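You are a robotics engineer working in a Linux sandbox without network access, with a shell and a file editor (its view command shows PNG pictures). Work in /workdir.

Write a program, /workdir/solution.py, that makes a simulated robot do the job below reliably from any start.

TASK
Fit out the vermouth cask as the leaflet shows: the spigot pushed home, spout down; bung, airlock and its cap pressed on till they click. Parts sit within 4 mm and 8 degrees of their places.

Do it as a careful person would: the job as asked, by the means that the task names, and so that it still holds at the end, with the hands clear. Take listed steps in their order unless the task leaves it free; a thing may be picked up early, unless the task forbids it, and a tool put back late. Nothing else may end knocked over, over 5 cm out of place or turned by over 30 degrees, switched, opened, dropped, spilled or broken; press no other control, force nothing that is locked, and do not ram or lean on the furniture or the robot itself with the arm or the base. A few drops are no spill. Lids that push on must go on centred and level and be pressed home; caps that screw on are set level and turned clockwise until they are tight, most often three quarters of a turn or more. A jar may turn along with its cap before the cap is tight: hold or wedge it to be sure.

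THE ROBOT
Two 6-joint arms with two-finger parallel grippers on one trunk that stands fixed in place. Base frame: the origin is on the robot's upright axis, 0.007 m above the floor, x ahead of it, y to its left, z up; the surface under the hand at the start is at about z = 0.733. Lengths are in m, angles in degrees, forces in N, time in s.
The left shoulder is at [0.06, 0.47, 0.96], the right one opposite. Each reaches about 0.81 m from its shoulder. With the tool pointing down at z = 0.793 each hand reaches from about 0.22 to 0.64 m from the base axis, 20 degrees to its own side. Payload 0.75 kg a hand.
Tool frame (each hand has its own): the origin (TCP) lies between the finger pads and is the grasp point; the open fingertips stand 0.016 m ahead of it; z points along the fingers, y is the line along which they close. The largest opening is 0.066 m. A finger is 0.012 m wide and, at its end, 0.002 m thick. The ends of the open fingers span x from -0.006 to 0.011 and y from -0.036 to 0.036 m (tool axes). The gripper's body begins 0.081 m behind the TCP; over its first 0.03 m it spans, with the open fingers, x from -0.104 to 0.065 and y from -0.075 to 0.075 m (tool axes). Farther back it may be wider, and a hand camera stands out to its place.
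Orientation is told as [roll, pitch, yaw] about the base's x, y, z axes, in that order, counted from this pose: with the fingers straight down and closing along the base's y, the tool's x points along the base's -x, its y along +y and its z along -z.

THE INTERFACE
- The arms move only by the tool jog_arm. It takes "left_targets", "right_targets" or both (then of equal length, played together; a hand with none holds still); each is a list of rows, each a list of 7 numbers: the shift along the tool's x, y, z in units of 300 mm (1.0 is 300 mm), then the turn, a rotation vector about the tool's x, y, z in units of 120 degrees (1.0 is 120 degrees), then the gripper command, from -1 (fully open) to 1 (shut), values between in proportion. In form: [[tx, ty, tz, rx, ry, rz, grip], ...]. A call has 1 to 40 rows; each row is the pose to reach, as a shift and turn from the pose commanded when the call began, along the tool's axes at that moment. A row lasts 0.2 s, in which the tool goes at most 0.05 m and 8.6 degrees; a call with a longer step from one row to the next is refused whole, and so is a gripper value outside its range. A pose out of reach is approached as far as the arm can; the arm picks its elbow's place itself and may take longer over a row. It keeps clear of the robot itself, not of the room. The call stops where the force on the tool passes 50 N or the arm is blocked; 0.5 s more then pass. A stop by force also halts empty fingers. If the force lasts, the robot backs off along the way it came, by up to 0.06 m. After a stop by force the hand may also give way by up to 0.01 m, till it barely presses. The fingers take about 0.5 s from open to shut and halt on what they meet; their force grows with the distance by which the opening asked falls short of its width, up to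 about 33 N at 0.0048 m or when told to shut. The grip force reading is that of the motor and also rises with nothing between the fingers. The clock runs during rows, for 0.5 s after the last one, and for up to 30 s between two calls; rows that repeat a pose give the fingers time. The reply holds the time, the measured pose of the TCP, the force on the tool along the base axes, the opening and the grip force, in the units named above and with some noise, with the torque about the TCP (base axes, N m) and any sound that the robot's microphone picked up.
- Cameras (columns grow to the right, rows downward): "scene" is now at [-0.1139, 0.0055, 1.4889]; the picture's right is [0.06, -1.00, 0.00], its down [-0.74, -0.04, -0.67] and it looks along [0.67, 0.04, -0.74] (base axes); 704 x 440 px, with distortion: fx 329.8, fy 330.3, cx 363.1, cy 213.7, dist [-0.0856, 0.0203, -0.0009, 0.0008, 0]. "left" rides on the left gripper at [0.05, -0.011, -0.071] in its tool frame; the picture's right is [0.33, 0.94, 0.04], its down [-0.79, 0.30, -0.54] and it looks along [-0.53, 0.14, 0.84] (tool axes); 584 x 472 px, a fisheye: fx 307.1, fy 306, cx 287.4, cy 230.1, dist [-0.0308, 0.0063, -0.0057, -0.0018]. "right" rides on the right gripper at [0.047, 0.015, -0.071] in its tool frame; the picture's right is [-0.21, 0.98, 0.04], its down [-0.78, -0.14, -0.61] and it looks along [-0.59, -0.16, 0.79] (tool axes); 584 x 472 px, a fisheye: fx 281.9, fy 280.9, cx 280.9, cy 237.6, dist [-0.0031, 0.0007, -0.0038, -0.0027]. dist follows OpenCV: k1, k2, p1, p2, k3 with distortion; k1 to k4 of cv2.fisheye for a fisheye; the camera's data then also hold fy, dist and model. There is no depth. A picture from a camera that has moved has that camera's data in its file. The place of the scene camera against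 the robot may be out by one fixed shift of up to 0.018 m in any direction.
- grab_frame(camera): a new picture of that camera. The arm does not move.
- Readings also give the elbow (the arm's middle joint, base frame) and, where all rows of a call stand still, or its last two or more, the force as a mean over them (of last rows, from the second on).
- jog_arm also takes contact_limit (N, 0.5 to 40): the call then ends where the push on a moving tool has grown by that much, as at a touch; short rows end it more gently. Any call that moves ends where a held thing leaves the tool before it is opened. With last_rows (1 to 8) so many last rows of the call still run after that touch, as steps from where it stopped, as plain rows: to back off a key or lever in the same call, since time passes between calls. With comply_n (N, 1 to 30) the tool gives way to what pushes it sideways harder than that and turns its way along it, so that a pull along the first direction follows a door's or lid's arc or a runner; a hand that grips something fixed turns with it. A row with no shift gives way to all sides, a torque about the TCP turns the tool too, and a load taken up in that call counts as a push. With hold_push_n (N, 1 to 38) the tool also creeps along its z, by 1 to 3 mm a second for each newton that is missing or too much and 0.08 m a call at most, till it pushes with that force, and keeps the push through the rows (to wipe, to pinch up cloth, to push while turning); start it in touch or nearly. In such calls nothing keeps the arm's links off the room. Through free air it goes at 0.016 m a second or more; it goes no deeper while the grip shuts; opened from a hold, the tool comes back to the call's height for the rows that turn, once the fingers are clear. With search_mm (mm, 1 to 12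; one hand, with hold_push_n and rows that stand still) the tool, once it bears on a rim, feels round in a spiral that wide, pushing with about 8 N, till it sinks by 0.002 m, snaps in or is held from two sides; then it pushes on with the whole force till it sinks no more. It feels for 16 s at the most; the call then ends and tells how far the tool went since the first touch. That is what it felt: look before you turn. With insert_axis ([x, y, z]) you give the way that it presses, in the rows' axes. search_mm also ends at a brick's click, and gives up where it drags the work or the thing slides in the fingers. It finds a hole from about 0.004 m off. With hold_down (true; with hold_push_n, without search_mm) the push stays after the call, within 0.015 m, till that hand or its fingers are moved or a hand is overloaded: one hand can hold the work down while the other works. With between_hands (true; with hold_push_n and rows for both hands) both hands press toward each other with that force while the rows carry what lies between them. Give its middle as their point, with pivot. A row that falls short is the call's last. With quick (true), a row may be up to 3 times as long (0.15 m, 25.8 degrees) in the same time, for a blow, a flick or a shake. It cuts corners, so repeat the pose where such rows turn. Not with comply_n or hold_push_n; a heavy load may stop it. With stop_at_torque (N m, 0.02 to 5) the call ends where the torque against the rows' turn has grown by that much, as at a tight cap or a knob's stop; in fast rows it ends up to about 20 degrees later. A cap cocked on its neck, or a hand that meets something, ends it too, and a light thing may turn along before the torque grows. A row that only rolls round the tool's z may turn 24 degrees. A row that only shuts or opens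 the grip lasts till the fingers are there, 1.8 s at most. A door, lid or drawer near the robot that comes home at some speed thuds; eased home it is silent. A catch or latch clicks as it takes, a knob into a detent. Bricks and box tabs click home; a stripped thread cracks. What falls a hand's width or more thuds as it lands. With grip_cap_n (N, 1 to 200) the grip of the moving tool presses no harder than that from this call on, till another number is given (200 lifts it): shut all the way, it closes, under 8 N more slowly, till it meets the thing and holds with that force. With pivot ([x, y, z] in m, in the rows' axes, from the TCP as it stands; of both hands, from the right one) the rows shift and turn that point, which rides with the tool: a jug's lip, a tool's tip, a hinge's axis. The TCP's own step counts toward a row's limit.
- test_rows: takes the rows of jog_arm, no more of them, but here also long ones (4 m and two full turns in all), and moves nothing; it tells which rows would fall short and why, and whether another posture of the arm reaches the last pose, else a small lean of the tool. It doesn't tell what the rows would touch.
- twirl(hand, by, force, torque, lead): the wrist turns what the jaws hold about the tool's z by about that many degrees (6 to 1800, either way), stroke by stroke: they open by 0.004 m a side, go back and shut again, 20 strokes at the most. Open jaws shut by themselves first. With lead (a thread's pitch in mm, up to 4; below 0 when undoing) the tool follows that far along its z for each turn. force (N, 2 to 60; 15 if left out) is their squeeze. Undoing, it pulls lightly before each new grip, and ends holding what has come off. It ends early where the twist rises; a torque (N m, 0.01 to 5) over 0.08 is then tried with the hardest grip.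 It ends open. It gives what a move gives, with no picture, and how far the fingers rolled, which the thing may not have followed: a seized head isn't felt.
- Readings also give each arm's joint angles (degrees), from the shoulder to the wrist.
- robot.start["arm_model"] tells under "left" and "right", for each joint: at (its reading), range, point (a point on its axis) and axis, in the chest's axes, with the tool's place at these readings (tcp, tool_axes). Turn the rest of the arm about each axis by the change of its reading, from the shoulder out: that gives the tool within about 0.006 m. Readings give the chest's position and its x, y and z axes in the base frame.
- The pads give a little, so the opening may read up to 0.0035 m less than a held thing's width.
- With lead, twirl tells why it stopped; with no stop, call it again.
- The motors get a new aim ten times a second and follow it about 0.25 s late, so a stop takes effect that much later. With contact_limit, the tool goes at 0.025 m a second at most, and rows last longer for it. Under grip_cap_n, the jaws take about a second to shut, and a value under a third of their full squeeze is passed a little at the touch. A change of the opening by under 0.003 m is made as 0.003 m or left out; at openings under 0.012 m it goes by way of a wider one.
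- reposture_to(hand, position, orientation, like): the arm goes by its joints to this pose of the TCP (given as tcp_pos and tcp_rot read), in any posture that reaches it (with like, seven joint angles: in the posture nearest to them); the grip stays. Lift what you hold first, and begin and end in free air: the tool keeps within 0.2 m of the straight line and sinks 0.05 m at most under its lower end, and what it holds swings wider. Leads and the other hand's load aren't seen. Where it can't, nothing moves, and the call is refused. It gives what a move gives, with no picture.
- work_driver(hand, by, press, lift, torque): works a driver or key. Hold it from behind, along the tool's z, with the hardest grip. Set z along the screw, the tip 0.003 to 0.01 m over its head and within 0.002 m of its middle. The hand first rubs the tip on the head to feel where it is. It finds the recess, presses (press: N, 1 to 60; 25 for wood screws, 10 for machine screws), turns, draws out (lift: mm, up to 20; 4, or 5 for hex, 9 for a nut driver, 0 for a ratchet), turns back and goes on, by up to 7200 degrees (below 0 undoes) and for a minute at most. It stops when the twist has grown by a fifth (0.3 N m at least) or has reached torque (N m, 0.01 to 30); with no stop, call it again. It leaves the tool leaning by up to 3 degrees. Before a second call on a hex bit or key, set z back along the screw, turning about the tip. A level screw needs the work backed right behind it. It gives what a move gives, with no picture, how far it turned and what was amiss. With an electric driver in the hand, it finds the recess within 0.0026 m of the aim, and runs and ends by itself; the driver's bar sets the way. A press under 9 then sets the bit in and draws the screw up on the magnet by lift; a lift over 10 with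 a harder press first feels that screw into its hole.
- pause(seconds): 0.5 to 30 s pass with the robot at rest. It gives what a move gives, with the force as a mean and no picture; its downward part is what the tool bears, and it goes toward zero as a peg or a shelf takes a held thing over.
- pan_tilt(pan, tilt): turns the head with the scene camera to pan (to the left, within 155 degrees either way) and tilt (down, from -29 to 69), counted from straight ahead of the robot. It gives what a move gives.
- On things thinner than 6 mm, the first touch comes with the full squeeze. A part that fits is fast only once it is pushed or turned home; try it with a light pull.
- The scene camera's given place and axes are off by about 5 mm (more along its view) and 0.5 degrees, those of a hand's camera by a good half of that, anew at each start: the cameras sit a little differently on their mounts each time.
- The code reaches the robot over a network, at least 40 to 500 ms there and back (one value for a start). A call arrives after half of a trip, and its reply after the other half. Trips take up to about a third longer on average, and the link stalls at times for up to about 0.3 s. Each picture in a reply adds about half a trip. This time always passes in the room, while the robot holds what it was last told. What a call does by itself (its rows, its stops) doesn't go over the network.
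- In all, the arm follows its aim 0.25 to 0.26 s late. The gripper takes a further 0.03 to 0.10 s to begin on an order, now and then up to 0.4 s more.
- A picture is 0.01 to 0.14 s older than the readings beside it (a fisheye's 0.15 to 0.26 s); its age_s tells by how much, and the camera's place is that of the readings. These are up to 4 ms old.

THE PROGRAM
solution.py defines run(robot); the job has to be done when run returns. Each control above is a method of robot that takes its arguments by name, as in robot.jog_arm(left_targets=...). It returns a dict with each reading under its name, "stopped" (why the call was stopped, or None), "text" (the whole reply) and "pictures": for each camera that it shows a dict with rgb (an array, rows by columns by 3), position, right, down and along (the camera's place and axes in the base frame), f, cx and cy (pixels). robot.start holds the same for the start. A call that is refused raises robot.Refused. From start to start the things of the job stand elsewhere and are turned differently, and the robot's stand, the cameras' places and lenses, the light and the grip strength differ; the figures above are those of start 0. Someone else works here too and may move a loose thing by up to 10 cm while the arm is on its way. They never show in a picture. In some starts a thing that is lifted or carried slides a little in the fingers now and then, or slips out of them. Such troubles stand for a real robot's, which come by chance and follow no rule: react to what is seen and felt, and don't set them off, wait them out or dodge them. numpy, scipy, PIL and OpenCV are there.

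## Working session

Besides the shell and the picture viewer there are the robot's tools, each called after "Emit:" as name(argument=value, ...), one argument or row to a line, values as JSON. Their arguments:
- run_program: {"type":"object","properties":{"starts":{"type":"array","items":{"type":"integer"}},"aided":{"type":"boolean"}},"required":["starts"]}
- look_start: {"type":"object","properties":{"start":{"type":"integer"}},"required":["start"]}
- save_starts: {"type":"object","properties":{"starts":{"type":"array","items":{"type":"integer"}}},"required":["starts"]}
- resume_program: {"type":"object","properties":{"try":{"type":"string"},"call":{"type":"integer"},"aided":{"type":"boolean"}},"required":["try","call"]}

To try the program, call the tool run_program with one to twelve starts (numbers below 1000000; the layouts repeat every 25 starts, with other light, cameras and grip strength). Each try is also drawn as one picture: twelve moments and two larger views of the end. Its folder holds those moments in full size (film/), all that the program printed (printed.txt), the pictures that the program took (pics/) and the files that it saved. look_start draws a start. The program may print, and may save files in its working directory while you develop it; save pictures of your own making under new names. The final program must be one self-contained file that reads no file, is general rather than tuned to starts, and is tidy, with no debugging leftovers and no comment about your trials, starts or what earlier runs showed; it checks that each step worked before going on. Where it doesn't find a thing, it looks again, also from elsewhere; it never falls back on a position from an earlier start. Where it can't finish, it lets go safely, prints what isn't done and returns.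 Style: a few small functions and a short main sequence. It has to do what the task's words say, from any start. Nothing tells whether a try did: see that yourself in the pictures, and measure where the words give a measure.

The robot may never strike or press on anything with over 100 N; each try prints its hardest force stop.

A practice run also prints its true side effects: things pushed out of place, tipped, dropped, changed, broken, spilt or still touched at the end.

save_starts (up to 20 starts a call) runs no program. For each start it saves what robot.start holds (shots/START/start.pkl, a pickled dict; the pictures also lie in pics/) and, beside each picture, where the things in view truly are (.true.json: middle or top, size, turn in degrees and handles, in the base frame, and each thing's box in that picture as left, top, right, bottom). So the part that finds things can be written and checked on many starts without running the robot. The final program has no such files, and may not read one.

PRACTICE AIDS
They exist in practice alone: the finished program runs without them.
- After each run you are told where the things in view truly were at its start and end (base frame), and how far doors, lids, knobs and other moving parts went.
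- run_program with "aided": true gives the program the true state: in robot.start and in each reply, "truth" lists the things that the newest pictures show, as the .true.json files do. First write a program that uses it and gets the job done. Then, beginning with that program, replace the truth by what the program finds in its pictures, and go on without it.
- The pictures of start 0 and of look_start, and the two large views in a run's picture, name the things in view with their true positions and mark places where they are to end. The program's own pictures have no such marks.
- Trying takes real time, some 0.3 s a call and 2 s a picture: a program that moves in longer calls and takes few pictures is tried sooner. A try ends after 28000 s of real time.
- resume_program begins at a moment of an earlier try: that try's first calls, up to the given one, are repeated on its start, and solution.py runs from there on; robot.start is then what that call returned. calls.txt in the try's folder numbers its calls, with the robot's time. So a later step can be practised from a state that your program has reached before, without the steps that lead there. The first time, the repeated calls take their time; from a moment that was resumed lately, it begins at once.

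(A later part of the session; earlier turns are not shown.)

```bash
cd /workdir; cat src/10_*.py src/20_*.py src/25_*.py
```

```text
"""Fit out the vermouth cask: drip cup, spigot, handle, bung, airlock, float and cap.

The hand cameras survey the table, which also calibrates both arms. Each part is then
found by its outline, carried (by way of the table where it must change hands or grip),
fitted and checked by sight. Lengths are in mm, angles in radians, forces in N; poses
are 4 x 4 matrices in the base frame unless their name says otherwise.
"""
from dataclasses import dataclass, replace
from itertools import combinations, product

import cv2
import numpy as np
from numpy.linalg import inv, norm
from scipy import ndimage, sparse
from scipy.spatial import ConvexHull
from scipy.spatial.transform import Rotation

DEG = np.pi / 180
X, Y, Z = np.eye(3)
DICE = np.random.default_rng(0)


class Setback(Exception):
    """A step did not come out as planned."""


# ---------------------------------------------------------------------------- geometry

def pose(shift=(0, 0, 0), turn=(0, 0, 0)):
    """Rigid transforms from shifts and rotation vectors."""
    shift, turn = np.broadcast_arrays(np.asarray(shift, float), np.asarray(turn, float))
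    out = np.tile(np.eye(4), shift.shape[:-1] + (1, 1))
    matrices = Rotation.from_rotvec(turn.reshape(-1, 3).copy()).as_matrix()
    out[..., :3, :3] = matrices.reshape(turn.shape + (3,))
    out[..., :3, 3] = shift
    return out


def spin(axis, angles):
    return pose(turn=np.multiply.outer(angles, axis))


def nudge(six):
    return pose(six[..., :3], six[..., 3:])


def twist(transform):
    """The shift and rotation vector of transforms, as six numbers each."""
    shift = transform[..., :3, 3]
    turn = Rotation.from_matrix(transform[..., :3, :3].reshape(-1, 3, 3)).as_rotvec()
    return np.concatenate([shift, turn.reshape(shift.shape)], -1)


def apply(transform, points):
    """Every one of the points under every one of the transforms."""
    points = np.asarray(points, float)
    if points.ndim == 1:
        return transform[..., :3, :3] @ points + transform[..., :3, 3]
    return points @ np.swapaxes(transform[..., :3, :3], -1, -2) + transform[..., None, :3, 3]


def unit(vectors):
    return vectors / (norm(vectors, axis=-1, keepdims=True) + 1e-12)


def skew(vectors):
    return np.cross(np.eye(3), vectors[..., None, :])


def glide(start, end, step):
    """Poses along the straight way from start to end, at most step apart."""
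    way = twist(inv(start) @ end)
    count = int(max(norm(way[:3]), 150 * norm(way[3:])) / step) + 1
    return start @ nudge(np.linspace(0, way, count + 1)[1:])


# ------------------------------------------------------------------------------ shapes

def lathe(*profile, axis=Z, at=(0, 0, 0)):
    """Corners of a convex turned solid, from (radius, height) pairs."""
    around = apply(spin(axis, np.arange(24) * 15 * DEG), np.roll(axis, 1))
    return np.concatenate([radius * around + height * axis for radius, height in profile]) + at


def box(*spans):
    return np.array(list(product(*spans)), float)


def rounded(corners, radius):
    """A box with its edges rounded off."""
    ball = apply(spin(Z, np.arange(15, 360, 30) * DEG), apply(spin(Y, np.arange(15, 180, 30) * DEG), 1.035 * Z)).reshape(-1, 3)
    return corners.mean(0) + np.sign(ball) * (np.ptp(corners, axis=0) / 2 - radius) + radius * ball


class Shape:
    """A union of convex solids, which looks alike in so many turns about its z axis.

    Solids given as clear do not hide what lies behind them."""

    def __init__(self, *solids, clear=(), turns=1):
        self.turns, self.alike = turns, spin(Z, np.arange(turns) * 2 * np.pi / turns)
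        self.corners = np.concatenate([*solids, *clear])
        self.middle = (self.corners.min(0) + self.corners.max(0)) / 2
        self.radius = norm(self.corners - self.middle, axis=1).max()
        self.solids, edges = [], []
        for corners in (*solids, *clear):
            hull, middle = ConvexHull(corners), corners.mean(0)
            radius = norm(corners - middle, axis=1).max()
            self.solids.append((middle, radius, np.unique(hull.equations.round(4), axis=0)))
            for face, corner in np.argwhere(hull.neighbors > np.arange(len(hull.neighbors))[:, None]):
                normals = hull.equations[[face, hull.neighbors[face, corner]], :3]
                start, end = corners[np.delete(hull.simplices[face], corner)]
                if normals[0] @ normals[1] < .9999:
                    count = int(norm(end - start) / max(3, radius / 9)) + 1
                    edges += [(start + (end - start) * (k + .5) / count, unit(end - start), *normals)
                              for k in range(count)]
        self.opaque, self.edges = self.solids[:len(solids)], np.swapaxes(edges, 0, 1)
        points = DICE.uniform(self.corners.min(0), self.corners.max(0), (int(60 * self.radius), 3))
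        self.inside = points[Thing('', self, np.eye(4)).distance(points) < 0]


@dataclass(eq=False)
class Thing:
    name: str
    shape: Shape
    pose: np.ndarray
    scale: float = 1

    def place(self, points):
        return apply(self.pose, np.asarray(points) * self.scale)

    def local(self, points):
        return apply(inv(self.pose), points) / self.scale

    @property
    def middle(self):
        return self.place(self.shape.middle)

    def distance(self, points, far=60):
        """How far points lie outside the thing, up to far."""
        points = self.local(points)
        out = np.full(points.shape[:-1], float(far))
        close = norm(points - self.shape.middle, axis=-1) < self.shape.radius + far
        points, gaps = points[close], out[close]
        for middle, radius, planes in self.shape.solids:
            near = norm(points - middle, axis=1) - radius < gaps
            gaps[near] = np.minimum(gaps[near], (planes[:, :3] @ points[near].T + planes[:, 3:]).max(0) * self.scale)
        out[close] = gaps
        return out

    def hides(self, eye, points, margin):
        """Which of the points the thing, grown by margin, hides from the eye."""
        eye = self.local(eye)
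        rays, hidden = self.local(points) - eye, np.zeros(len(points), bool)
        directions = unit(rays)
        for middle, radius, planes in self.shape.opaque:
            near = ~hidden & (norm(middle - eye) ** 2 - (directions @ (middle - eye)) ** 2 < (radius + margin) ** 2)
            if near.any():
                rate = planes[:, :3] @ rays[near].T + 1e-9
                share = (margin - planes[:, :3] @ eye - planes[:, 3])[:, None] / rate
                hidden[near] = np.where(rate < 0, share, 0).max(0) < np.where(rate > 0, share, 1).min(0)
        return hidden

    def outline(self, eye):
        """Points and directions of the edges that show from the eye."""
        points, along, first, second = self.shape.edges
        to_eye = unit(self.local(eye) - points)
        facing = np.sort([(first * to_eye).sum(1), (second * to_eye).sum(1)], axis=0)
        shown = (facing[1] > 0) & ((facing[0] < 0) | ((first * second).sum(1) < .85))
        shown[shown] = ~self.hides(eye, self.place(points[shown]), -.15)
        return self.place(points[shown]), along[shown] @ self.pose[:3, :3].T


def staves(*profile):
    return lathe(*profile, axis=X, at=110.7 * Z)


def disc(radius, height, **place):
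    return lathe((radius, height - .1), (radius, height), **place)


ROUND = 360
HOOPS = [(71.4, 34.9), (70, 48.1), (65.4, 75.9), (61.7, 92.8)]
BOARD = box((-184.8, 84.6), (-59.7, 59.7), (.5, 10))
CASK = Shape(staves((71.4, -34.9), (72.1, 0), (71.4, 34.9)),
             *[staves(*np.multiply(HOOPS[k:k + 2], (1, end))) for k in range(3) for end in (1, -1)],
             *[box((54.2 * end, 69.6 * end), (-55, 55), (10, 62)) for end in (1, -1)],
             BOARD, lathe((19.1, 175), (19.1, 195)),
             clear=[disc(13.8, 195.1), disc(25, 15.8, at=-150 * X), disc(29, 15.5, at=-150 * X)])
BLOCK = Shape(box((-85, 85), (-40, 40), (0, 22)), turns=2)
REST = Shape(box((-60, 60), (-25, 25), (0, 7.3)),
             *[box(x, y, (7.3, top)) for x in ((-15.8, -8.2), (36.3, 43.9))
               for y, top in (((-20, 20), 31.2), ((-20, -11), 40.3), ((11, 20), 40.3))])
LEAFLET = Shape(np.r_[box((-212, 212), (0, 1), [4]), box((-212, 212), (153, 154), [268])],
                box((-212, 212), (1, 120), (0, 3)))
CUP = Shape(lathe((21.4, 0), (26, 26)), turns=ROUND)
SPIGOT = Shape(lathe((8.3, 0), (9.3, 25.4)), lathe((12.4, 25.4), (12.4, 33.4)), lathe((9.5, 33.4), (9.5, 80)),
               lathe((13.5, -10.6), (13.5, 14.2), axis=X, at=83.4 * Z), lathe((6.5, -10), (5, -29.6), axis=X, at=83.4 * Z),
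               clear=[disc(6.8, 14.3, axis=X, at=83.4 * Z)])
HANDLE = Shape(lathe((5.1, 0), (5.1, 17.3)), lathe((8.8, 17.3), (8.8, 22.2)),
               rounded(box((-4.1, 4.1), (-16.8, 16.8), (22.5, 39.5)), 2.4), turns=2)
BUNG = Shape(lathe((11, 0), (12.2, 12)), lathe((17, 12), (17, 26)), clear=[disc(6, 26.1)], turns=ROUND)
AIRLOCK = Shape(lathe((3.8, 0), (3.8, 16.5)), lathe((3.8, 15.5), (19, 23.5), (19, 66)), turns=ROUND)
FLOAT = Shape(lathe((12.5, 0), (12.5, 31.5), (4.4, 36.5)), lathe((4.4, 35.5), (4.4, 51.2)), turns=ROUND)
CAP = Shape(lathe((22.4, 0), (22.4, 10)), lathe((15.8, 10), (15.8, 25.4)), turns=ROUND)
PLATFORM = Thing('platform', Shape(box((-300, 178), (-620, 620), (0, 838))), np.eye(4))
UNSEEN = Thing('unseen', Shape(box((180, 1e3), (-1e3, 1e3), (0, 980)), box((560, 1e3), (-1e3, 1e3), (0, 1040))), np.eye(4))
TABLE = Shape(box((0, 1e3), (-1e3, 1e3), (-50, 0)))


@dataclass
class Part:
    """What a part looks like, how it is held, and where and how it is fitted to its host."""
    shape: Shape
    colour: str
    host: str
    seat: np.ndarray        # its pose in the host's frame
    depth: float            # how far it goes in, along its own -z
    holds: list             # places along its axis where it may be pinched, with its thickness there
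    snaps: bool = False
    stands: bool = True


PARTS = {  # in the leaflet's order
    'cup': Part(CUP, 'red', 'cask', pose((-150, 0, 10)), 6, [(18, 51)]),
    'spigot': Part(SPIGOT, 'wood', 'cask', pose((-67.2, 0, 79.6), -90 * DEG * Y), 25.5, [(50, 19), (58, 19)], stands=False),
    'handle': Part(HANDLE, 'dark', 'spigot', pose((-3.1, 0, 83.4), 90 * DEG * Y), 17.5, [(30, 8.2)]),
    'bung': Part(BUNG, 'red', 'cask', pose(184.5 * Z), 10.5, [(20, 34), (22.5, 34)], snaps=True),
    'airlock': Part(AIRLOCK, 'clear', 'bung', pose(9.6 * Z), 16.5, [(38, 38), (52, 38)], snaps=True, stands=False),
    'float': Part(FLOAT, 'yellow', 'airlock', pose(25.5 * Z), 41, [(49, 9), (24, 25)]),
    'cap': Part(CAP, 'blue', 'airlock', pose(59 * Z), 7, [(19, 31.6), (22, 31.6)], snaps=True),
}
TAP = 'spigot', 'handle'  # both sit loosely, so that work on one may move the other


def nearest_alike(place, thing):
    """Of the poses in which a thing at this place looks the same, the one nearest to its own."""
    turn, step = inv(place) @ thing.pose, 2 * np.pi / thing.shape.turns
    return place @ spin(Z, step * round(np.arctan2(turn[1, 0] - turn[0, 1], turn[0, 0] + turn[1, 1]) / step))
```

```bash
cd /workdir; cat src/30_*.py src/40_*.py
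```

```text
# -------------------------------------------------------------------------------- arms

JOINT_AXES = np.array([Z, Y, Y, Z, Y, Z])
LINKS = np.array([0 * Z, 0 * Z, 59.55 * X + 300 * Z, 300 * Z, 0 * Z, 199.7 * Z])
JOINT_RANGE = np.array([[-172, -100, 22, -172, -101, -172], [172, 66, 174, 172, 122, 172]]) * DEG
STIFFNESS = np.array([43, 265, 227, 78, 50, 10.4]) * 1e3
WEIGHTS = [(1, (40, 0, 204), 8), (2, (0, 0, 188), 7), (5, (-10, 0, -130), 9)]
FINGERS_DOWN = spin(Y, np.pi)
OPEN = 66
FINGER = np.r_[box((-2, 7.5), (0, 2), [16.5]), box((-20, 22.5), [4], [-32]), box((-20, 21), [27.5], [-37]),
               box((-23, 29), (5, 26.5), [-70])]
FINGERS = {side: Shape(FINGER * [1, side, 1]) for side in (1, -1)}


def chain(base, joints):
    """The frame after each joint; the last one is the tool's."""
    frames = [base]
    for index, (link, axis) in enumerate(zip(LINKS, JOINT_AXES)):
        frames.append(frames[-1] @ pose(link, joints[..., index, None] * axis))
    return frames[1:]


class Arm:
    """One arm, in its true joint angles: the readings plus the calibrated offsets."""

    def __init__(self, robot, side):
        self.robot, self.side = robot, side
        self.sign = 1 if side == 'left' else -1
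        self.shoulder = np.array([60, 470 * self.sign, 960.])
        self.errors, self.heading, self.grip = np.zeros((3, 6)), np.zeros(6), OPEN
        self.load, self.grasp, self.snaps_heard = None, None, 0
        self.read(robot.start)
        self.stated_mount = inv(self.stated) @ camera_pose(robot.start['pictures'][side])
        self.reset_aim()

    def tool_at(self, joints):
        return chain(self.base, joints)[-1]

    def stated_at(self, readings):
        return chain(pose(self.shoulder), readings)[-1]

    def postures(self, tool):
        """Both elbow-up joint solutions for tool poses; NaN where out of reach."""
        upper, lower, hand = norm(LINKS[[2, 3, 5]], axis=1)
        crank = np.arctan2(LINKS[2, 0], LINKS[2, 2])
        tool = inv(self.base) @ tool
        x, y, z = np.moveaxis(apply(tool, -hand * Z), -1, 0)
        cosine = (x * x + y * y + z * z - upper ** 2 - lower ** 2) / (2 * upper * lower)
        bend, waist = np.arccos(np.clip(cosine, -1, 1)), np.arctan2(y, x)
        lean = np.arctan2(np.hypot(x, y), z) - np.arctan2(lower * np.sin(bend), upper + lower * cosine)
        wrist = spin(Y, -lean - bend) @ spin(Z, -waist) @ tool
        both = np.array([np.stack([waist, lean - crank, bend + crank,
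                                   np.arctan2(flip * wrist[..., 1, 2], flip * wrist[..., 0, 2]),
                                   flip * np.arccos(np.clip(wrist[..., 2, 2], -1, 1)),
                                   np.arctan2(flip * wrist[..., 2, 1], -flip * wrist[..., 2, 0])], -1)
                         for flip in (1, -1)])
        return np.where(np.abs(cosine)[..., None] < 1, both, np.nan)

    def solve(self, tools):
        """Joint angles along a run of tool poses that begins near the present posture."""
        path = [self.joints]
        for options in np.swapaxes(self.postures(np.asarray(tools)), 0, 1):
            if np.isnan(options).any():
                raise Setback('the way is out of reach')
            path.append(options[norm(options - path[-1], axis=1).argmin()])
        return np.array(path[1:])

    def torques(self, joints, link, point, force):
        """The joint torques of a force that acts at a point of a link."""
        frames = np.array(chain(self.base, joints))
        axes = np.einsum('nij,nj->ni', frames[:, :3, :3], JOINT_AXES)
        levers = apply(frames[link], point) - frames[:, :3, 3]
        return np.cross(axes, levers) @ force * (np.arange(6) <= link)

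    def lag(self, joints):
        """How far the aim must lead each joint against weight and friction."""
        load = sum(self.torques(joints, link, point, -weight * Z) for link, point, weight in WEIGHTS) / 1e3
        friction = np.array([.15, .48, .35, .15, .2, .15]) + np.array([0, .08, 0, 0, 0, 0]) * np.abs(load)
        sag = np.array([0, .22, 0, 0, 0, 0]) + np.array([0, .14, .1, .7, .5, 0]) * load
        return (self.heading * friction - sag) * DEG

    @property
    def joints(self):
        return self.reading + self.offset

    @property
    def tool(self):
        return self.tool_at(self.joints)

    @property
    def mount(self):
        return self.stated_mount @ nudge(self.errors[2])

    @property
    def base(self):
        return pose(self.shoulder) @ nudge(self.errors[0])

    @property
    def offset(self):
        return self.errors[1]

    def read(self, reply):
        turn = Rotation.from_euler('xyz', reply[self.side + '_tcp_rot'], degrees=True).as_rotvec()
        self.stated = pose(np.array(reply[self.side + '_tcp_pos']) * 1e3, turn) @ FINGERS_DOWN
        angles = np.array(reply[self.side + '_joint angles']) * DEG
        angles[::2] *= -self.sign
        self.reading = self.sharpen(np.delete(angles, 2), self.stated)
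        self.width = reply[self.side + '_gripper_width'] * 1e3
        self.snaps_heard += any(line.startswith('heard') and ('snap' in line or 'click' in line)
                                for line in reply['text'].splitlines())
        if self.load:
            self.load.pose = self.tool @ self.grasp

    def sharpen(self, joints, tool):
        """Refine rounded joint readings by the finer reading of the tool's pose."""
        here, scale = inv(self.stated_at(joints)), np.repeat([1, 1 / DEG], 3)
        slope = twist(here @ self.stated_at(joints + 1e-5 * np.eye(6))) * scale * 1e5
        return joints + np.linalg.solve(slope @ slope.T + np.eye(6) / DEG ** 2, slope @ (twist(here @ tool) * scale))

    def reset_aim(self):
        """Hold the present posture by an absolute command, so that the commanded pose is known."""
        self.heading = np.zeros(6)
        self.aim = self.aim_for(self.joints)
        tool, like = self.stated_at(self.aim), np.insert(self.aim, 2, 0) / DEG
        like[::2] *= -self.sign
        turn = Rotation.from_matrix((tool @ FINGERS_DOWN)[:3, :3]).as_euler('xyz', degrees=True)
        self.read(self.robot.reposture_to(hand=self.side, position=(tool[:3, 3] / 1e3).tolist(),
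                                          orientation=turn.tolist(), like=like.tolist()))

    def aim_for(self, joints, force=0 * Z, point=0 * Z):
        """The command that holds a posture while a point of the tool pushes with a force."""
        return joints - self.offset + self.lag(joints) + self.torques(joints, 5, point, force) / STIFFNESS

    def follow(self, path):
        """Move through joint postures."""
        aims, self.goal = [self.aim], self.joints
        for joints in path:
            self.heading = np.clip(self.heading + (joints - self.goal) / (.15 * DEG), -1, 1)
            aims += self.steps(aims[-1], self.aim_for(joints))
            self.goal = joints
        self.play(aims[1:])
        if norm((self.tool - self.tool_at(self.goal))[:3, 3]) > 25:
            raise Setback(f'the {self.side} arm fell short')

    def steps(self, start, end):
        """Aims from start to end, close enough together to be rows."""
        for count in range(1, 200):
            aims = np.linspace(start, end, count + 1)
            tools = self.stated_at(aims)
            way = twist(inv(tools[:-1]) @ tools[1:])
            if norm(way[:, :3], axis=1).max() < 40 and norm(way[:, 3:], axis=1).max() < 8 * DEG \
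                    and np.abs(end - start).max() < 10 * DEG * count:
                return list(aims[1:])

    def play(self, aims):
        """Send the arm through these aims, and let it come to rest."""
        aims = np.array(aims + aims[-1:] * 2)
        for batch in np.array_split(aims, len(aims) // 22 + 1):
            rows = twist(inv(self.stated_at(self.aim)) @ self.stated_at(batch)) / np.repeat([300, 120 * DEG], 3)
            rows = np.c_[rows, np.full(len(rows), 1 - 2 * self.grip / OPEN)]
            reply = self.robot.jog_arm(**{self.side + '_targets': rows.tolist()})
            self.read(reply)
            self.aim = self.reading if reply['stopped'] else batch[-1]
            if reply['stopped']:
                raise Setback(reply['stopped'])

    def line(self, tool, step=15):
        self.follow(self.solve(glide(self.tool, tool, step)))

    def settle(self, tool, within=1):
        """Go straight to a pose, and correct until the readings agree with it."""
        self.line(tool, 10)
        for _ in range(5):
            if norm(twist(inv(tool) @ self.tool) * np.repeat([1, 40], 3)) < within:
                break
            self.line(tool)

    def push(self, force, point=0 * Z):
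        """Bear with a force on whatever keeps this point of the tool from its last goal."""
        self.play(self.steps(self.aim, self.aim_for(self.goal, force, point)))

    def set_grip(self, width):
        self.grip = min(width, OPEN)
        self.play([self.aim])

    def look(self):
        return View(self, self.robot.grab_frame(camera=self.side)['pictures'][self.side])


def camera_pose(picture):
    axes = np.array([picture['right'], picture['down'], picture['along']]).T
    return pose(np.array(picture['position']) * 1e3, Rotation.from_matrix(axes).as_rotvec())


# ------------------------------------------------------------------------------ vision

class View:
    """A picture from a hand camera."""

    def __init__(self, arm, picture):
        self.arm, self.picture, self.stated = arm, picture, camera_pose(picture)
        self.reading, self.width = arm.reading, arm.width
        self.locate()

    def camera_for(self, errors):
        """Where the camera was, given errors of the arm's base, its joints and the camera's mount."""
        base, joints, mount = np.moveaxis(errors, -2, 0)
        tool = chain(pose(self.arm.shoulder) @ nudge(base), self.reading + joints)[-1]
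        return tool @ inv(self.arm.stated_at(self.reading)) @ self.stated @ nudge(mount)

    def locate(self):
        """Work out from the arm's calibration where the camera and the fingers were."""
        self.camera = self.camera_for(self.arm.errors)
        self.eye, self.tool = self.camera[:3, 3], self.camera @ inv(self.arm.mount)
        self.screens = [Thing('finger', shape, self.tool @ pose(side * self.width / 2 * Y))
                        for side, shape in FINGERS.items()]

    def bend(self, angles):
        return np.polyval([*self.picture['dist'][::-1], 1], np.minimum(angles ** 2, 1.7))

    def project(self, points):
        x, y, z = np.moveaxis(apply(inv(self.camera), points), -1, 0)
        off_axis, lens = np.hypot(x, y) + 1e-9, self.picture
        angles = np.arctan2(off_axis, z)
        stretch = angles * self.bend(angles) / off_axis
        return np.stack([lens['cx'] + lens['f'] * stretch * x, lens['cy'] + lens['fy'] * stretch * y], -1)

    def rays(self, pixels):
        """Directions, in the camera's axes, in which pixels look."""
        lens = self.picture
        flat = (pixels - [lens['cx'], lens['cy']]) / [lens['f'], lens['fy']]
        angles = bent = norm(flat, axis=1, keepdims=True)
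        for _ in range(10):
            angles = bent / self.bend(angles)
        return np.c_[np.sin(angles) * unit(flat), np.cos(angles)]

    def sees(self, points, screens=(), margin=1.5):
        """Which points are in the picture, and behind neither the fingers nor the screens."""
        half = np.array(self.picture['rgb'].shape[1::-1]) / 2
        spread = np.abs(self.project(points) - half)
        seen = (spread < half - 4).all(1) & (norm(spread, axis=1) < .82 * norm(half))
        for thing in (*self.screens, *screens):
            seen[seen] = ~thing.hides(self.eye, points[seen], margin)
        return seen


def sample(image, pixels):
    """Values of an image at a two-dimensional array of pixels."""
    return cv2.remap(image, pixels.astype(np.float32), None, cv2.INTER_LINEAR, borderMode=cv2.BORDER_REPLICATE)


SCAN = np.arange(-16, 17)
WIDE, ROUGH, FINE = [(4, 8), (3, 6), (2, 6)], [(1.2, 8), (.9, 5)], [(.5, 3), (0, 2)]


def scan_edges(thing, view, screens, axes, grain=0):
    """Contrast across the thing's expected edges, and how these move with its pose and scale."""
    points, along = thing.outline(view.eye)
    seen = view.sees(points, [other for other in screens if other.name != thing.name])
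    if seen.sum() < 8:
        return np.zeros((0, len(SCAN))), np.zeros((0, 7))
    points, along = points[seen], along[seen]
    pixels = view.project(points)
    slope = (view.project(points[:, None] + .1 * np.eye(3)) - pixels[:, None]) * 10
    stride = max(1, grain * view.picture['f'] / norm(points - view.eye, axis=1).mean())
    tangent = stride * unit(np.einsum('ni,nij->nj', along, slope))
    normal = tangent[:, ::-1] * [1, -1]
    line = pixels[:, None] + SCAN[:, None] * normal[:, None]
    image = cv2.GaussianBlur(view.picture['rgb'], (0, 0), .5 * stride - .4).astype(np.float32)
    strip = np.array([sample(image, line + aside * tangent[:, None]) for aside in (-1.5, 0, 1.5)])
    across = norm(np.gradient(strip.mean(0), axis=1), axis=2)
    aslant = norm(strip[2] - strip[0], axis=2) / 3
    contrast = across ** 3 / (across ** 2 + (2 * aslant) ** 2 + 1e-3) / (3 + .03 * strip.mean((0, 2, 3))[:, None])
    push, lever = np.einsum('nij,nj->ni', slope, normal) / stride ** 2, points - axes[:3, 3]
    return contrast, np.c_[push @ axes[:3, :3], np.cross(lever, push) @ axes[:3, :3], ((points - thing.pose[:3, 3]) * push).sum(1)]


def pick_edges(contrast, expected, window):
    """Place (in pixels) and weight of the likeliest edge on each scan line."""
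    before, here, after = contrast[:, :-2], contrast[:, 1:-1], contrast[:, 2:]
    places = SCAN[1:-1] + np.clip((after - before) / (4 * here - 2 * (before + after) + 1e-6), -.5, .5)
    likely = here ** 2 / (1 + here ** 2) * (here >= np.maximum(before, after))
    likely = likely / (1 + ((places.T - expected).T / window) ** 2) ** 2
    best = np.arange(len(here)), (likely * here ** .25).argmax(1)
    return places[best], likely[best]


def fit(thing, views, screens, freedom, axes=None, passes=ROUGH + FINE):
    """Move a thing onto the edges in the views; returns the share of its outline that is met.

    freedom is how far it may be off: shifts and turns (degrees) in the given axes, then scale."""
    axes = pose(thing.pose[:3, 3]) if axes is None else axes
    doubt = np.resize([*freedom, 0], 7) * [1, 1, 1, DEG, DEG, DEG, 1] + 1e-7
    total = np.zeros(7)
    for grain, window in passes:
        contrast, slope = map(np.concatenate, zip(*[scan_edges(thing, view, screens, axes, grain) for view in views]))
        if len(contrast) < 20:
            return 0
        step = np.zeros(7)
        for _ in range(4):
            places, weights = pick_edges(contrast, slope @ step, window)
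            weighted = slope.T * weights / (3 * window ** 2)
            step = np.linalg.solve(weighted @ slope + np.diag(doubt ** -2), weighted @ places - total / doubt ** 2)
        total += step
        thing.pose = axes @ nudge(step[:6]) @ inv(axes) @ thing.pose
        thing.scale *= 1 + step[6]
    return weights.mean()


def search(thing, views, screens, freedom, axes=None, tries=10):
    """Fit a thing from its expected pose and from others around that; returns the best share met, and its pose."""
    axes = pose(thing.middle) if axes is None else axes
    doubt, options = np.multiply(freedom, [1, 1, 1, DEG, DEG, DEG]) + 1e-7, []
    for index in range(tries):
        option = replace(thing, pose=axes @ nudge(DICE.normal(0, doubt) * (index > 1)) @ inv(axes) @ thing.pose)
        met = fit(option, views, screens, freedom, axes, ROUGH + FINE if index else FINE * 2)
        option.pose = nearest_alike(option.pose, thing)
        surprise = norm(twist(inv(axes) @ option.pose @ inv(thing.pose) @ axes) / (doubt + 1e-3))
        options.append((met - .015 * surprise, met, option.pose))
    return max(options, key=lambda option: option[0])[1:]


def unless_clearly(usual, unusual):
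    """The result of the usual search, unless that of the other is clearly better."""
    return usual if usual[0] > .85 * unusual[0] else unusual
```

```bash
cd /workdir; cat src/45_*.py src/50_*.py
```

```text
# ------------------------------------------------------------------------- calibration

ARM_DOUBT = np.repeat([3, .3 * DEG, .5 * DEG, 3 * DEG, 3, .4 * DEG], 3)


def landmarks(view):
    """Camera rays and descriptors of the picture's distinctive spots."""
    grey = cv2.cvtColor(view.picture['rgb'], cv2.COLOR_RGB2GRAY)
    spots, marks = cv2.SIFT_create(1500, contrastThreshold=.015).detectAndCompute(grey, None)
    rays = view.rays(np.array([spot.pt for spot in spots]) - .25)
    seen = view.sees(apply(view.camera, 300 * rays), margin=2.5)
    return rays[seen], np.sqrt(marks / marks.sum(1, keepdims=True))[seen]


def pair_up(views, spots, tolerance):
    """Indices of the spots that look alike in two views and whose rays about meet."""
    ours, theirs = (rays @ view.camera[:3, :3].T for view, (rays, _) in zip(views, spots))
    baseline = unit(views[1].eye - views[0].eye)
    parallax = np.arccos(theirs @ baseline) - np.arccos(ours @ baseline)[:, None]
    meeting = (np.abs(unit(np.cross(baseline, ours)) @ theirs.T) < tolerance) & (-tolerance < parallax) & (parallax < 1)
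    alike = spots[0][1] @ spots[1][1].T * meeting
    second, best = np.partition(alike, -2, axis=1)[:, -2:].T
    partner = alike.argmax(1)
    good = np.flatnonzero((best >= alike.max(0)[partner]) & (1 - best < np.minimum(.08, .5 * (1 - second))))
    return np.c_[good, partner[good]]


def track(views, tolerance):
    """Sightings of the spots that several views share: view number, spot number and ray."""
    spots = [landmarks(view) for view in views]
    starts = np.cumsum([0] + [len(rays) for rays, _ in spots])
    links = np.concatenate([pair_up((views[a], views[b]), (spots[a], spots[b]), tolerance) + starts[[a, b]]
                            for a, b in combinations(range(len(views)), 2)])
    graph = sparse.coo_matrix((np.ones(len(links)), links.T), shape=(starts[-1],) * 2)
    labels = sparse.csgraph.connected_components(graph, directed=False)[1]
    kept = np.bincount(labels)[labels] > 1
    return (np.repeat(np.arange(len(views)), np.diff(starts))[kept], np.unique(labels[kept], return_inverse=True)[1],
            np.concatenate([rays for rays, _ in spots])[kept])


def blocks(matrices, columns):
    return sparse.bsr_matrix((matrices, columns, np.arange(len(columns) + 1))).tocsr()


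def triangulate(views, sightings, window):
    """For each sighting: the eye, the ray, the way from the eye to the spot, and a weight."""
    seer, spot, rays = sightings
    cameras = np.array([view.camera for view in views])[seer]
    eyes, rays = cameras[:, :3, 3], np.einsum('nij,nj->ni', cameras[:, :3, :3], rays)
    across = np.eye(3) - rays[:, :, None] * rays[:, None]
    weights, ranges = np.ones(len(rays)), np.full(len(rays), 1500.)
    for _ in range(4):
        pull = (across + 1e-6 * np.eye(3)) * ((weights / ranges) ** 2)[:, None, None]
        firmness, moment = np.zeros((spot.max() + 1, 3, 3)), np.zeros((spot.max() + 1, 3, 1))
        np.add.at(firmness, spot, pull)
        np.add.at(moment, spot, pull @ (eyes + rays * ranges[:, None])[..., None])
        ways = np.linalg.solve(firmness, moment)[spot, :, 0] - eyes
        ranges = norm(ways, axis=1)
        misses = norm(unit(ways) - rays, axis=1)
        used, weights = weights, 1 / (1 + (misses / window) ** 2 + (120 / ranges) ** 6)
    return eyes, rays, ways, used


def sighting_equations(views, sightings, slopes, window):
    """Normal equations, in the arms' errors, for making the rays to each spot meet."""
    eyes, rays, ways, weights = triangulate(views, sightings, window)
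    (seer, spot, _), ranges, used = sightings, norm(ways, axis=1), 2 * weights / window
    lean = (np.eye(3) - unit(ways)[:, :, None] * unit(ways)[:, None]) * (used / ranges)[:, None, None]
    by_camera = np.concatenate([-lean, lean @ skew(eyes) + skew(rays) * used[:, None, None]], 2)
    by_error = (by_camera @ slopes[seer]).reshape(3 * len(rays), -1)
    by_error = np.c_[by_error, ((rays - unit(ways)) * used[:, None]).ravel()]
    firmness = np.tile(1e-9 * np.eye(3), (spot.max() + 1, 1, 1))
    np.add.at(firmness, spot, lean @ lean)
    shared = blocks(lean, spot).T @ by_error
    return by_error.T @ by_error - shared.T @ (blocks(inv(firmness), np.arange(len(firmness))) @ shared)


def edge_equations(views, thing, screens, slopes, window):
    """Normal equations, in the arms' errors, for meeting the edges of a thing that stands level."""
    system = np.diag(np.r_[np.array([50, 50, 50, 1e-6, 1e-6, .1, .1]) ** -2, np.zeros(slopes.shape[2] + 1)])
    for view, slope in zip(views, slopes):
        contrast, by_thing = scan_edges(thing, view, screens, np.eye(4))
        places, weights = pick_edges(contrast, 0, window)
        rows = np.c_[by_thing, -by_thing[:, :6] @ slope, places]
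        system += rows.T * weights @ rows / 2
    return system[7:, 7:] - system[7:, :7] @ np.linalg.solve(system[:7, :7], system[:7, 7:])


def calibrate(arms, views, windows, things=()):
    """Find the arms' errors from spots in the room and the edges of known things; returns the spots."""
    sightings, count = track(views, 2 * windows[0]), len(ARM_DOUBT)
    for window in windows:
        slopes = np.zeros((len(views), 6, 2 * count))
        for view, slope in zip(views, slopes):
            varied = view.camera_for(view.arm.errors + 1e-6 * np.eye(count).reshape(count, -1, 6))
            slope[:, arms.index(view.arm) * count + np.arange(count)] = twist(varied @ inv(view.camera)).T * 1e6
        system = sighting_equations(views, sightings, slopes, window)
        system += sum(edge_equations(views, thing, things, slopes, 600 * window) for thing in things)
        errors, trust = np.ravel([arm.errors for arm in arms]), np.tile(ARM_DOUBT, 2) ** -2
        step = np.linalg.solve(system[:-1, :-1] + np.diag(trust), system[:-1, -1] - trust * errors)
        for arm, change in zip(arms, step.reshape(2, -1, 6)):
            arm.errors += change
        for view in views:
            view.locate()
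        for thing in things:
            fit(thing, views, things, (5, 5, 5, 0, 0, 1, .01), passes=FINE[:1])
    eyes, _, ways, weights = triangulate(views, sightings, window)
    return (eyes + ways)[weights > .8]


# ----------------------------------------------------------------------- finding things

CELL, LEVELS, CORNER = 3, 19, np.array([130, -580, 0])
PLAN = CORNER + CELL * np.moveaxis(np.mgrid[:222, :414, :1], 0, -1)[:, :, 0]
COLOURS = {  # red less green, green less blue, and red, as shares of the table's grey: means, then spreads
    'table': ((0, 0, 1), (.015, .02, .12)),
    'shade': ((.02, .03, .7), (.025, .035, .2)),
    'wood': ((.16, .23, 1.25), (.07, .1, .22)),
    'dark': ((.14, .09, .5), (.045, .06, .22)),
    'red': ((.47, .19, 1.05), (.15, .12, .3)),
    'yellow': ((.16, .55, 1.15), (.08, .18, .25)),
    'blue': ((-.26, -.36, .43), (.1, .13, .25)),
    'clear': ((-.09, .01, 1.05), (.035, .045, .18)),
}


def commonest(pixels):
    pixels = DICE.choice(pixels, 500)
    traits = np.log(pixels) @ [[1, 0, .1], [-1, 1, 0], [0, -1, 0]]
    alike = norm(traits[:, None] - traits, axis=2) < .03
    return np.median(pixels[alike[alike.sum(1).argmax()]], axis=0)


def colour_shares(plan):
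    """For each pixel of a picture scaled to the table's grey, the likelihood of each colour."""
    traits = plan @ np.float32([[1, 0, 1], [-1, 1, 0], [0, -1, 0]])
    odds = np.stack([(1 + (((traits - mean) / spread) ** 2).sum(-1) / 8) ** -5.5 / spread.prod()
                     for mean, spread in np.float32(list(COLOURS.values()))], -1)
    return odds / odds.sum(-1, keepdims=True)


class Chart:
    """How well the views agree on each colour, for the cells of the space just above the table."""

    def __init__(self, views, level, screens):
        self.corner = CORNER + level * Z
        sums = np.zeros((LEVELS, *PLAN.shape[:2], len(COLOURS) + 1), np.float32)
        for view in views:
            coarse = PLAN[1::3, 1::3] + level * Z
            seen = view.sees(coarse.reshape(-1, 3), screens, 2).reshape(coarse.shape[:2]).repeat(3, 0).repeat(3, 1)
            plan = sample(view.picture['rgb'], view.project(PLAN + level * Z)) + np.float32(3)
            core = seen & (np.abs(PLAN - [400, 60, 0]) < [190, 370, 1]).all(-1)
            if core.sum() < 2000:
                continue
            votes = np.log(.06 + colour_shares(plan / commonest(plan[core])))
            votes = np.dstack([votes, np.ones_like(plan[..., 0])]) * seen[..., None]
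            row, column, height = (view.eye - self.corner) / CELL
            for index in range(LEVELS):
                towards_eye = cv2.getRotationMatrix2D((column, row), 0, 1 - index / height)
                sums[index] += cv2.warpAffine(votes, towards_eye, PLAN.shape[1::-1])
        self.cells = {colour: np.exp((sums[..., index] - .6) / (sums[..., -1] + .3)).transpose(1, 2, 0)
                      for index, colour in enumerate(COLOURS)}

    def at(self, colour, points):
        index = np.clip(np.rint((points - self.corner) / CELL).astype(int), 0, np.array(self.cells[colour].shape) - 1)
        return self.cells[colour][tuple(np.moveaxis(index, -1, 0))]

    def erase(self, thing):
        near = norm((PLAN - thing.middle)[..., :2], axis=-1) < 1.1 * thing.shape.radius + 10
        outside = thing.distance(PLAN[near][:, None] + np.outer(self.corner[2] + CELL * np.arange(LEVELS), Z), 5) > 4
        for cells in self.cells.values():
            cells[near] *= outside

    def guesses(self, thing, cells, stance, count=3):
        """The poses in which the thing, in this stance, best fills a blob in the cells, and how well."""
        inside, reach = apply(stance, thing.shape.inside * thing.scale) / CELL, int(thing.shape.radius * thing.scale / CELL) + 4
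        flat = cells @ np.histogram(inside[:, 2], np.arange(LEVELS + 1) - .5, density=True)[0].astype(np.float32)
        turns, fills = spin(Z, np.linspace(0, 2 * np.pi, 2 * reach, endpoint=False)), []
        for turn in turns:
            body = np.histogram2d(*apply(turn, inside).T[:2], np.arange(-reach, reach + 2) - .5)[0]
            ring = ndimage.maximum_filter(body > 0, 7) ^ ndimage.binary_dilation(body)
            fills.append(cv2.filter2D(flat, -1, body / body.sum() - ring / ring.sum()))
        fills, found = np.array(fills), []
        for _ in range(count):
            turn, row, column = np.unravel_index(fills.argmax(), fills.shape)
            near = norm(PLAN - PLAN[row, column], axis=2) < thing.shape.radius
            for way in (turn, turn - reach):
                place = PLAN[near][fills[way, near].argmax()] + self.corner * Z
                found.append((fills.max(), pose(place) @ turns[way] @ stance))
            fills[:, near] = -1
        return found


def stances(thing, slack=.01):
    """Poses that lay a thing over the origin, on each of the faces on which it can rest."""
    alike, found = thing.shape.alike, []
    corners = (thing.shape.corners - thing.shape.inside.mean(0) * [len(alike) == 1, 0, 1]) * thing.scale
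    normals, offsets = np.hsplit(ConvexHull(corners).equations, [3])
    stable = (normals @ (-normals * offsets).T + offsets).max(0) < slack
    for down in normals[stable][np.argsort(-offsets[stable, 0])]:
        if all((apply(alike, -down) @ other[2, :3]).max() < .94 for other in found):
            turn = pose(turn=Rotation.align_vectors([-Z, X], [down, (3, 2, 1)], [1, 1e-6])[0].as_rotvec())
            laid = apply(turn, thing.shape.corners * thing.scale)
            found.append(pose(-laid.min(0) - np.ptp(laid, axis=0) * [.5, .5, 0]) @ turn)
    return found


def best_views(thing, views, screens, count=5):
    """The views that show most of a thing, and largest."""
    points = thing.place(thing.shape.corners[::max(1, len(thing.shape.corners) // 12)])
    return sorted(views, key=lambda view: -view.sees(points, screens).mean() / norm(view.eye - thing.middle))[:count]


def find_leaflet(spots, views, cask):
    """The leaflet is the leaning plane that holds most of the landmarks."""
    level = cask.pose[2, 3]
    spots = spots[(np.abs(spots - [650, 100, level + 150]) < [400, 700, 140]).all(1) & (cask.distance(spots) > 10)]
    turns = pose(level * Z) @ spin(Z, np.arange(-180, 0) * DEG)
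    across, back, up = np.moveaxis(apply(inv(turns), spots), -1, 0)
    feet = back - up * np.tan(30 * DEG)
    counts = np.array([np.histogram(row, np.arange(0, 1200, 8))[0] for row in feet])
    turn, foot = np.unravel_index(counts.argmax(), counts.shape)
    middle = np.percentile(across[turn, feet[turn] // 8 == foot], [2, 98]).mean()
    options = [Thing('leaflet', LEAFLET, turns[turn] @ pose((middle + aside, 8 * foot + 6, 0))) for aside in (-40, 0, 40)]
    return max(options, key=lambda leaflet: fit(leaflet, views, [cask], (50, 50, 0, 0, 0, 2, .1), passes=WIDE + ROUGH + FINE))


def find_cask(views):
    """The cask is found by the brown patch of its board on the table, and then by its outline."""
    board, chart = Thing('board', Shape(BOARD), np.eye(4)), Chart(views, 740, [PLATFORM])
    brown = chart.cells['dark'] + chart.cells['red'] > chart.cells['table'] + chart.cells['shade'] + .05
    grey = np.cumsum(chart.cells['table'][..., 1:2] > .3, axis=1)
    guesses = chart.guesses(board, brown & (0 < grey) & (grey < grey[:, -1:]), pose(-board.middle * X))
    options = [Thing('cask', CASK, guess) for _, guess in guesses]
    scores = [fit(cask, views, [PLATFORM], (20, 20, 10, 0, 0, 10, .06), passes=WIDE + ROUGH + FINE) for cask in options]
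    if max(scores) < .5:
        raise Setback('the cask was not found')
    return options[np.argmax(scores)]


def search_lying(thing, views, screens, level, freedom):
    """Search for a thing on the table, where it mostly lies flat but may lean on something."""
    leaning = search(thing, views, screens, freedom)
    flat = replace(thing, pose=leaning[1])
    ups = np.concatenate([apply(flat.shape.alike, stance[2, :3]) for stance in stances(flat)]) @ flat.pose[:3, :3].T
    flat.pose = pose(flat.middle, np.cross(ups[ups[:, 2].argmax()], Z)) @ pose(-flat.middle) @ flat.pose
    flat.pose[2, 3] += level - flat.place(flat.shape.corners)[:, 2].min()
    return unless_clearly(search(flat, views, screens, (3, 3, 1, 0, 0, 3), tries=6), leaning)


def find(thing, colour, chart, views, screens):
    """Search for a thing wherever colour and outline speak most for it."""
    guesses = [guess for stance in stances(thing, 1) for guess in chart.guesses(thing, chart.cells[colour], stance)]
    fullest, tilt = max(filled for filled, _ in guesses), 6 * (thing.name in PARTS)

    def likelihood(option):
        met = fit(option, best_views(option, views, screens), screens, (5, 5, 2.5, tilt, tilt, 15), pose(option.middle))
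        inside = option.place(thing.shape.inside)
        free = np.all([other.distance(inside, 1) > -2 for other in screens], axis=0).mean()
        return met * free * chart.at(colour, inside).mean() ** .3

    best = max((replace(thing, pose=guess) for filled, guess in guesses if filled >= fullest / 2), key=likelihood)
    return search_lying(best, best_views(best, views, screens), screens, chart.corner[2], (3, 3, 2, tilt, tilt, 6))
```

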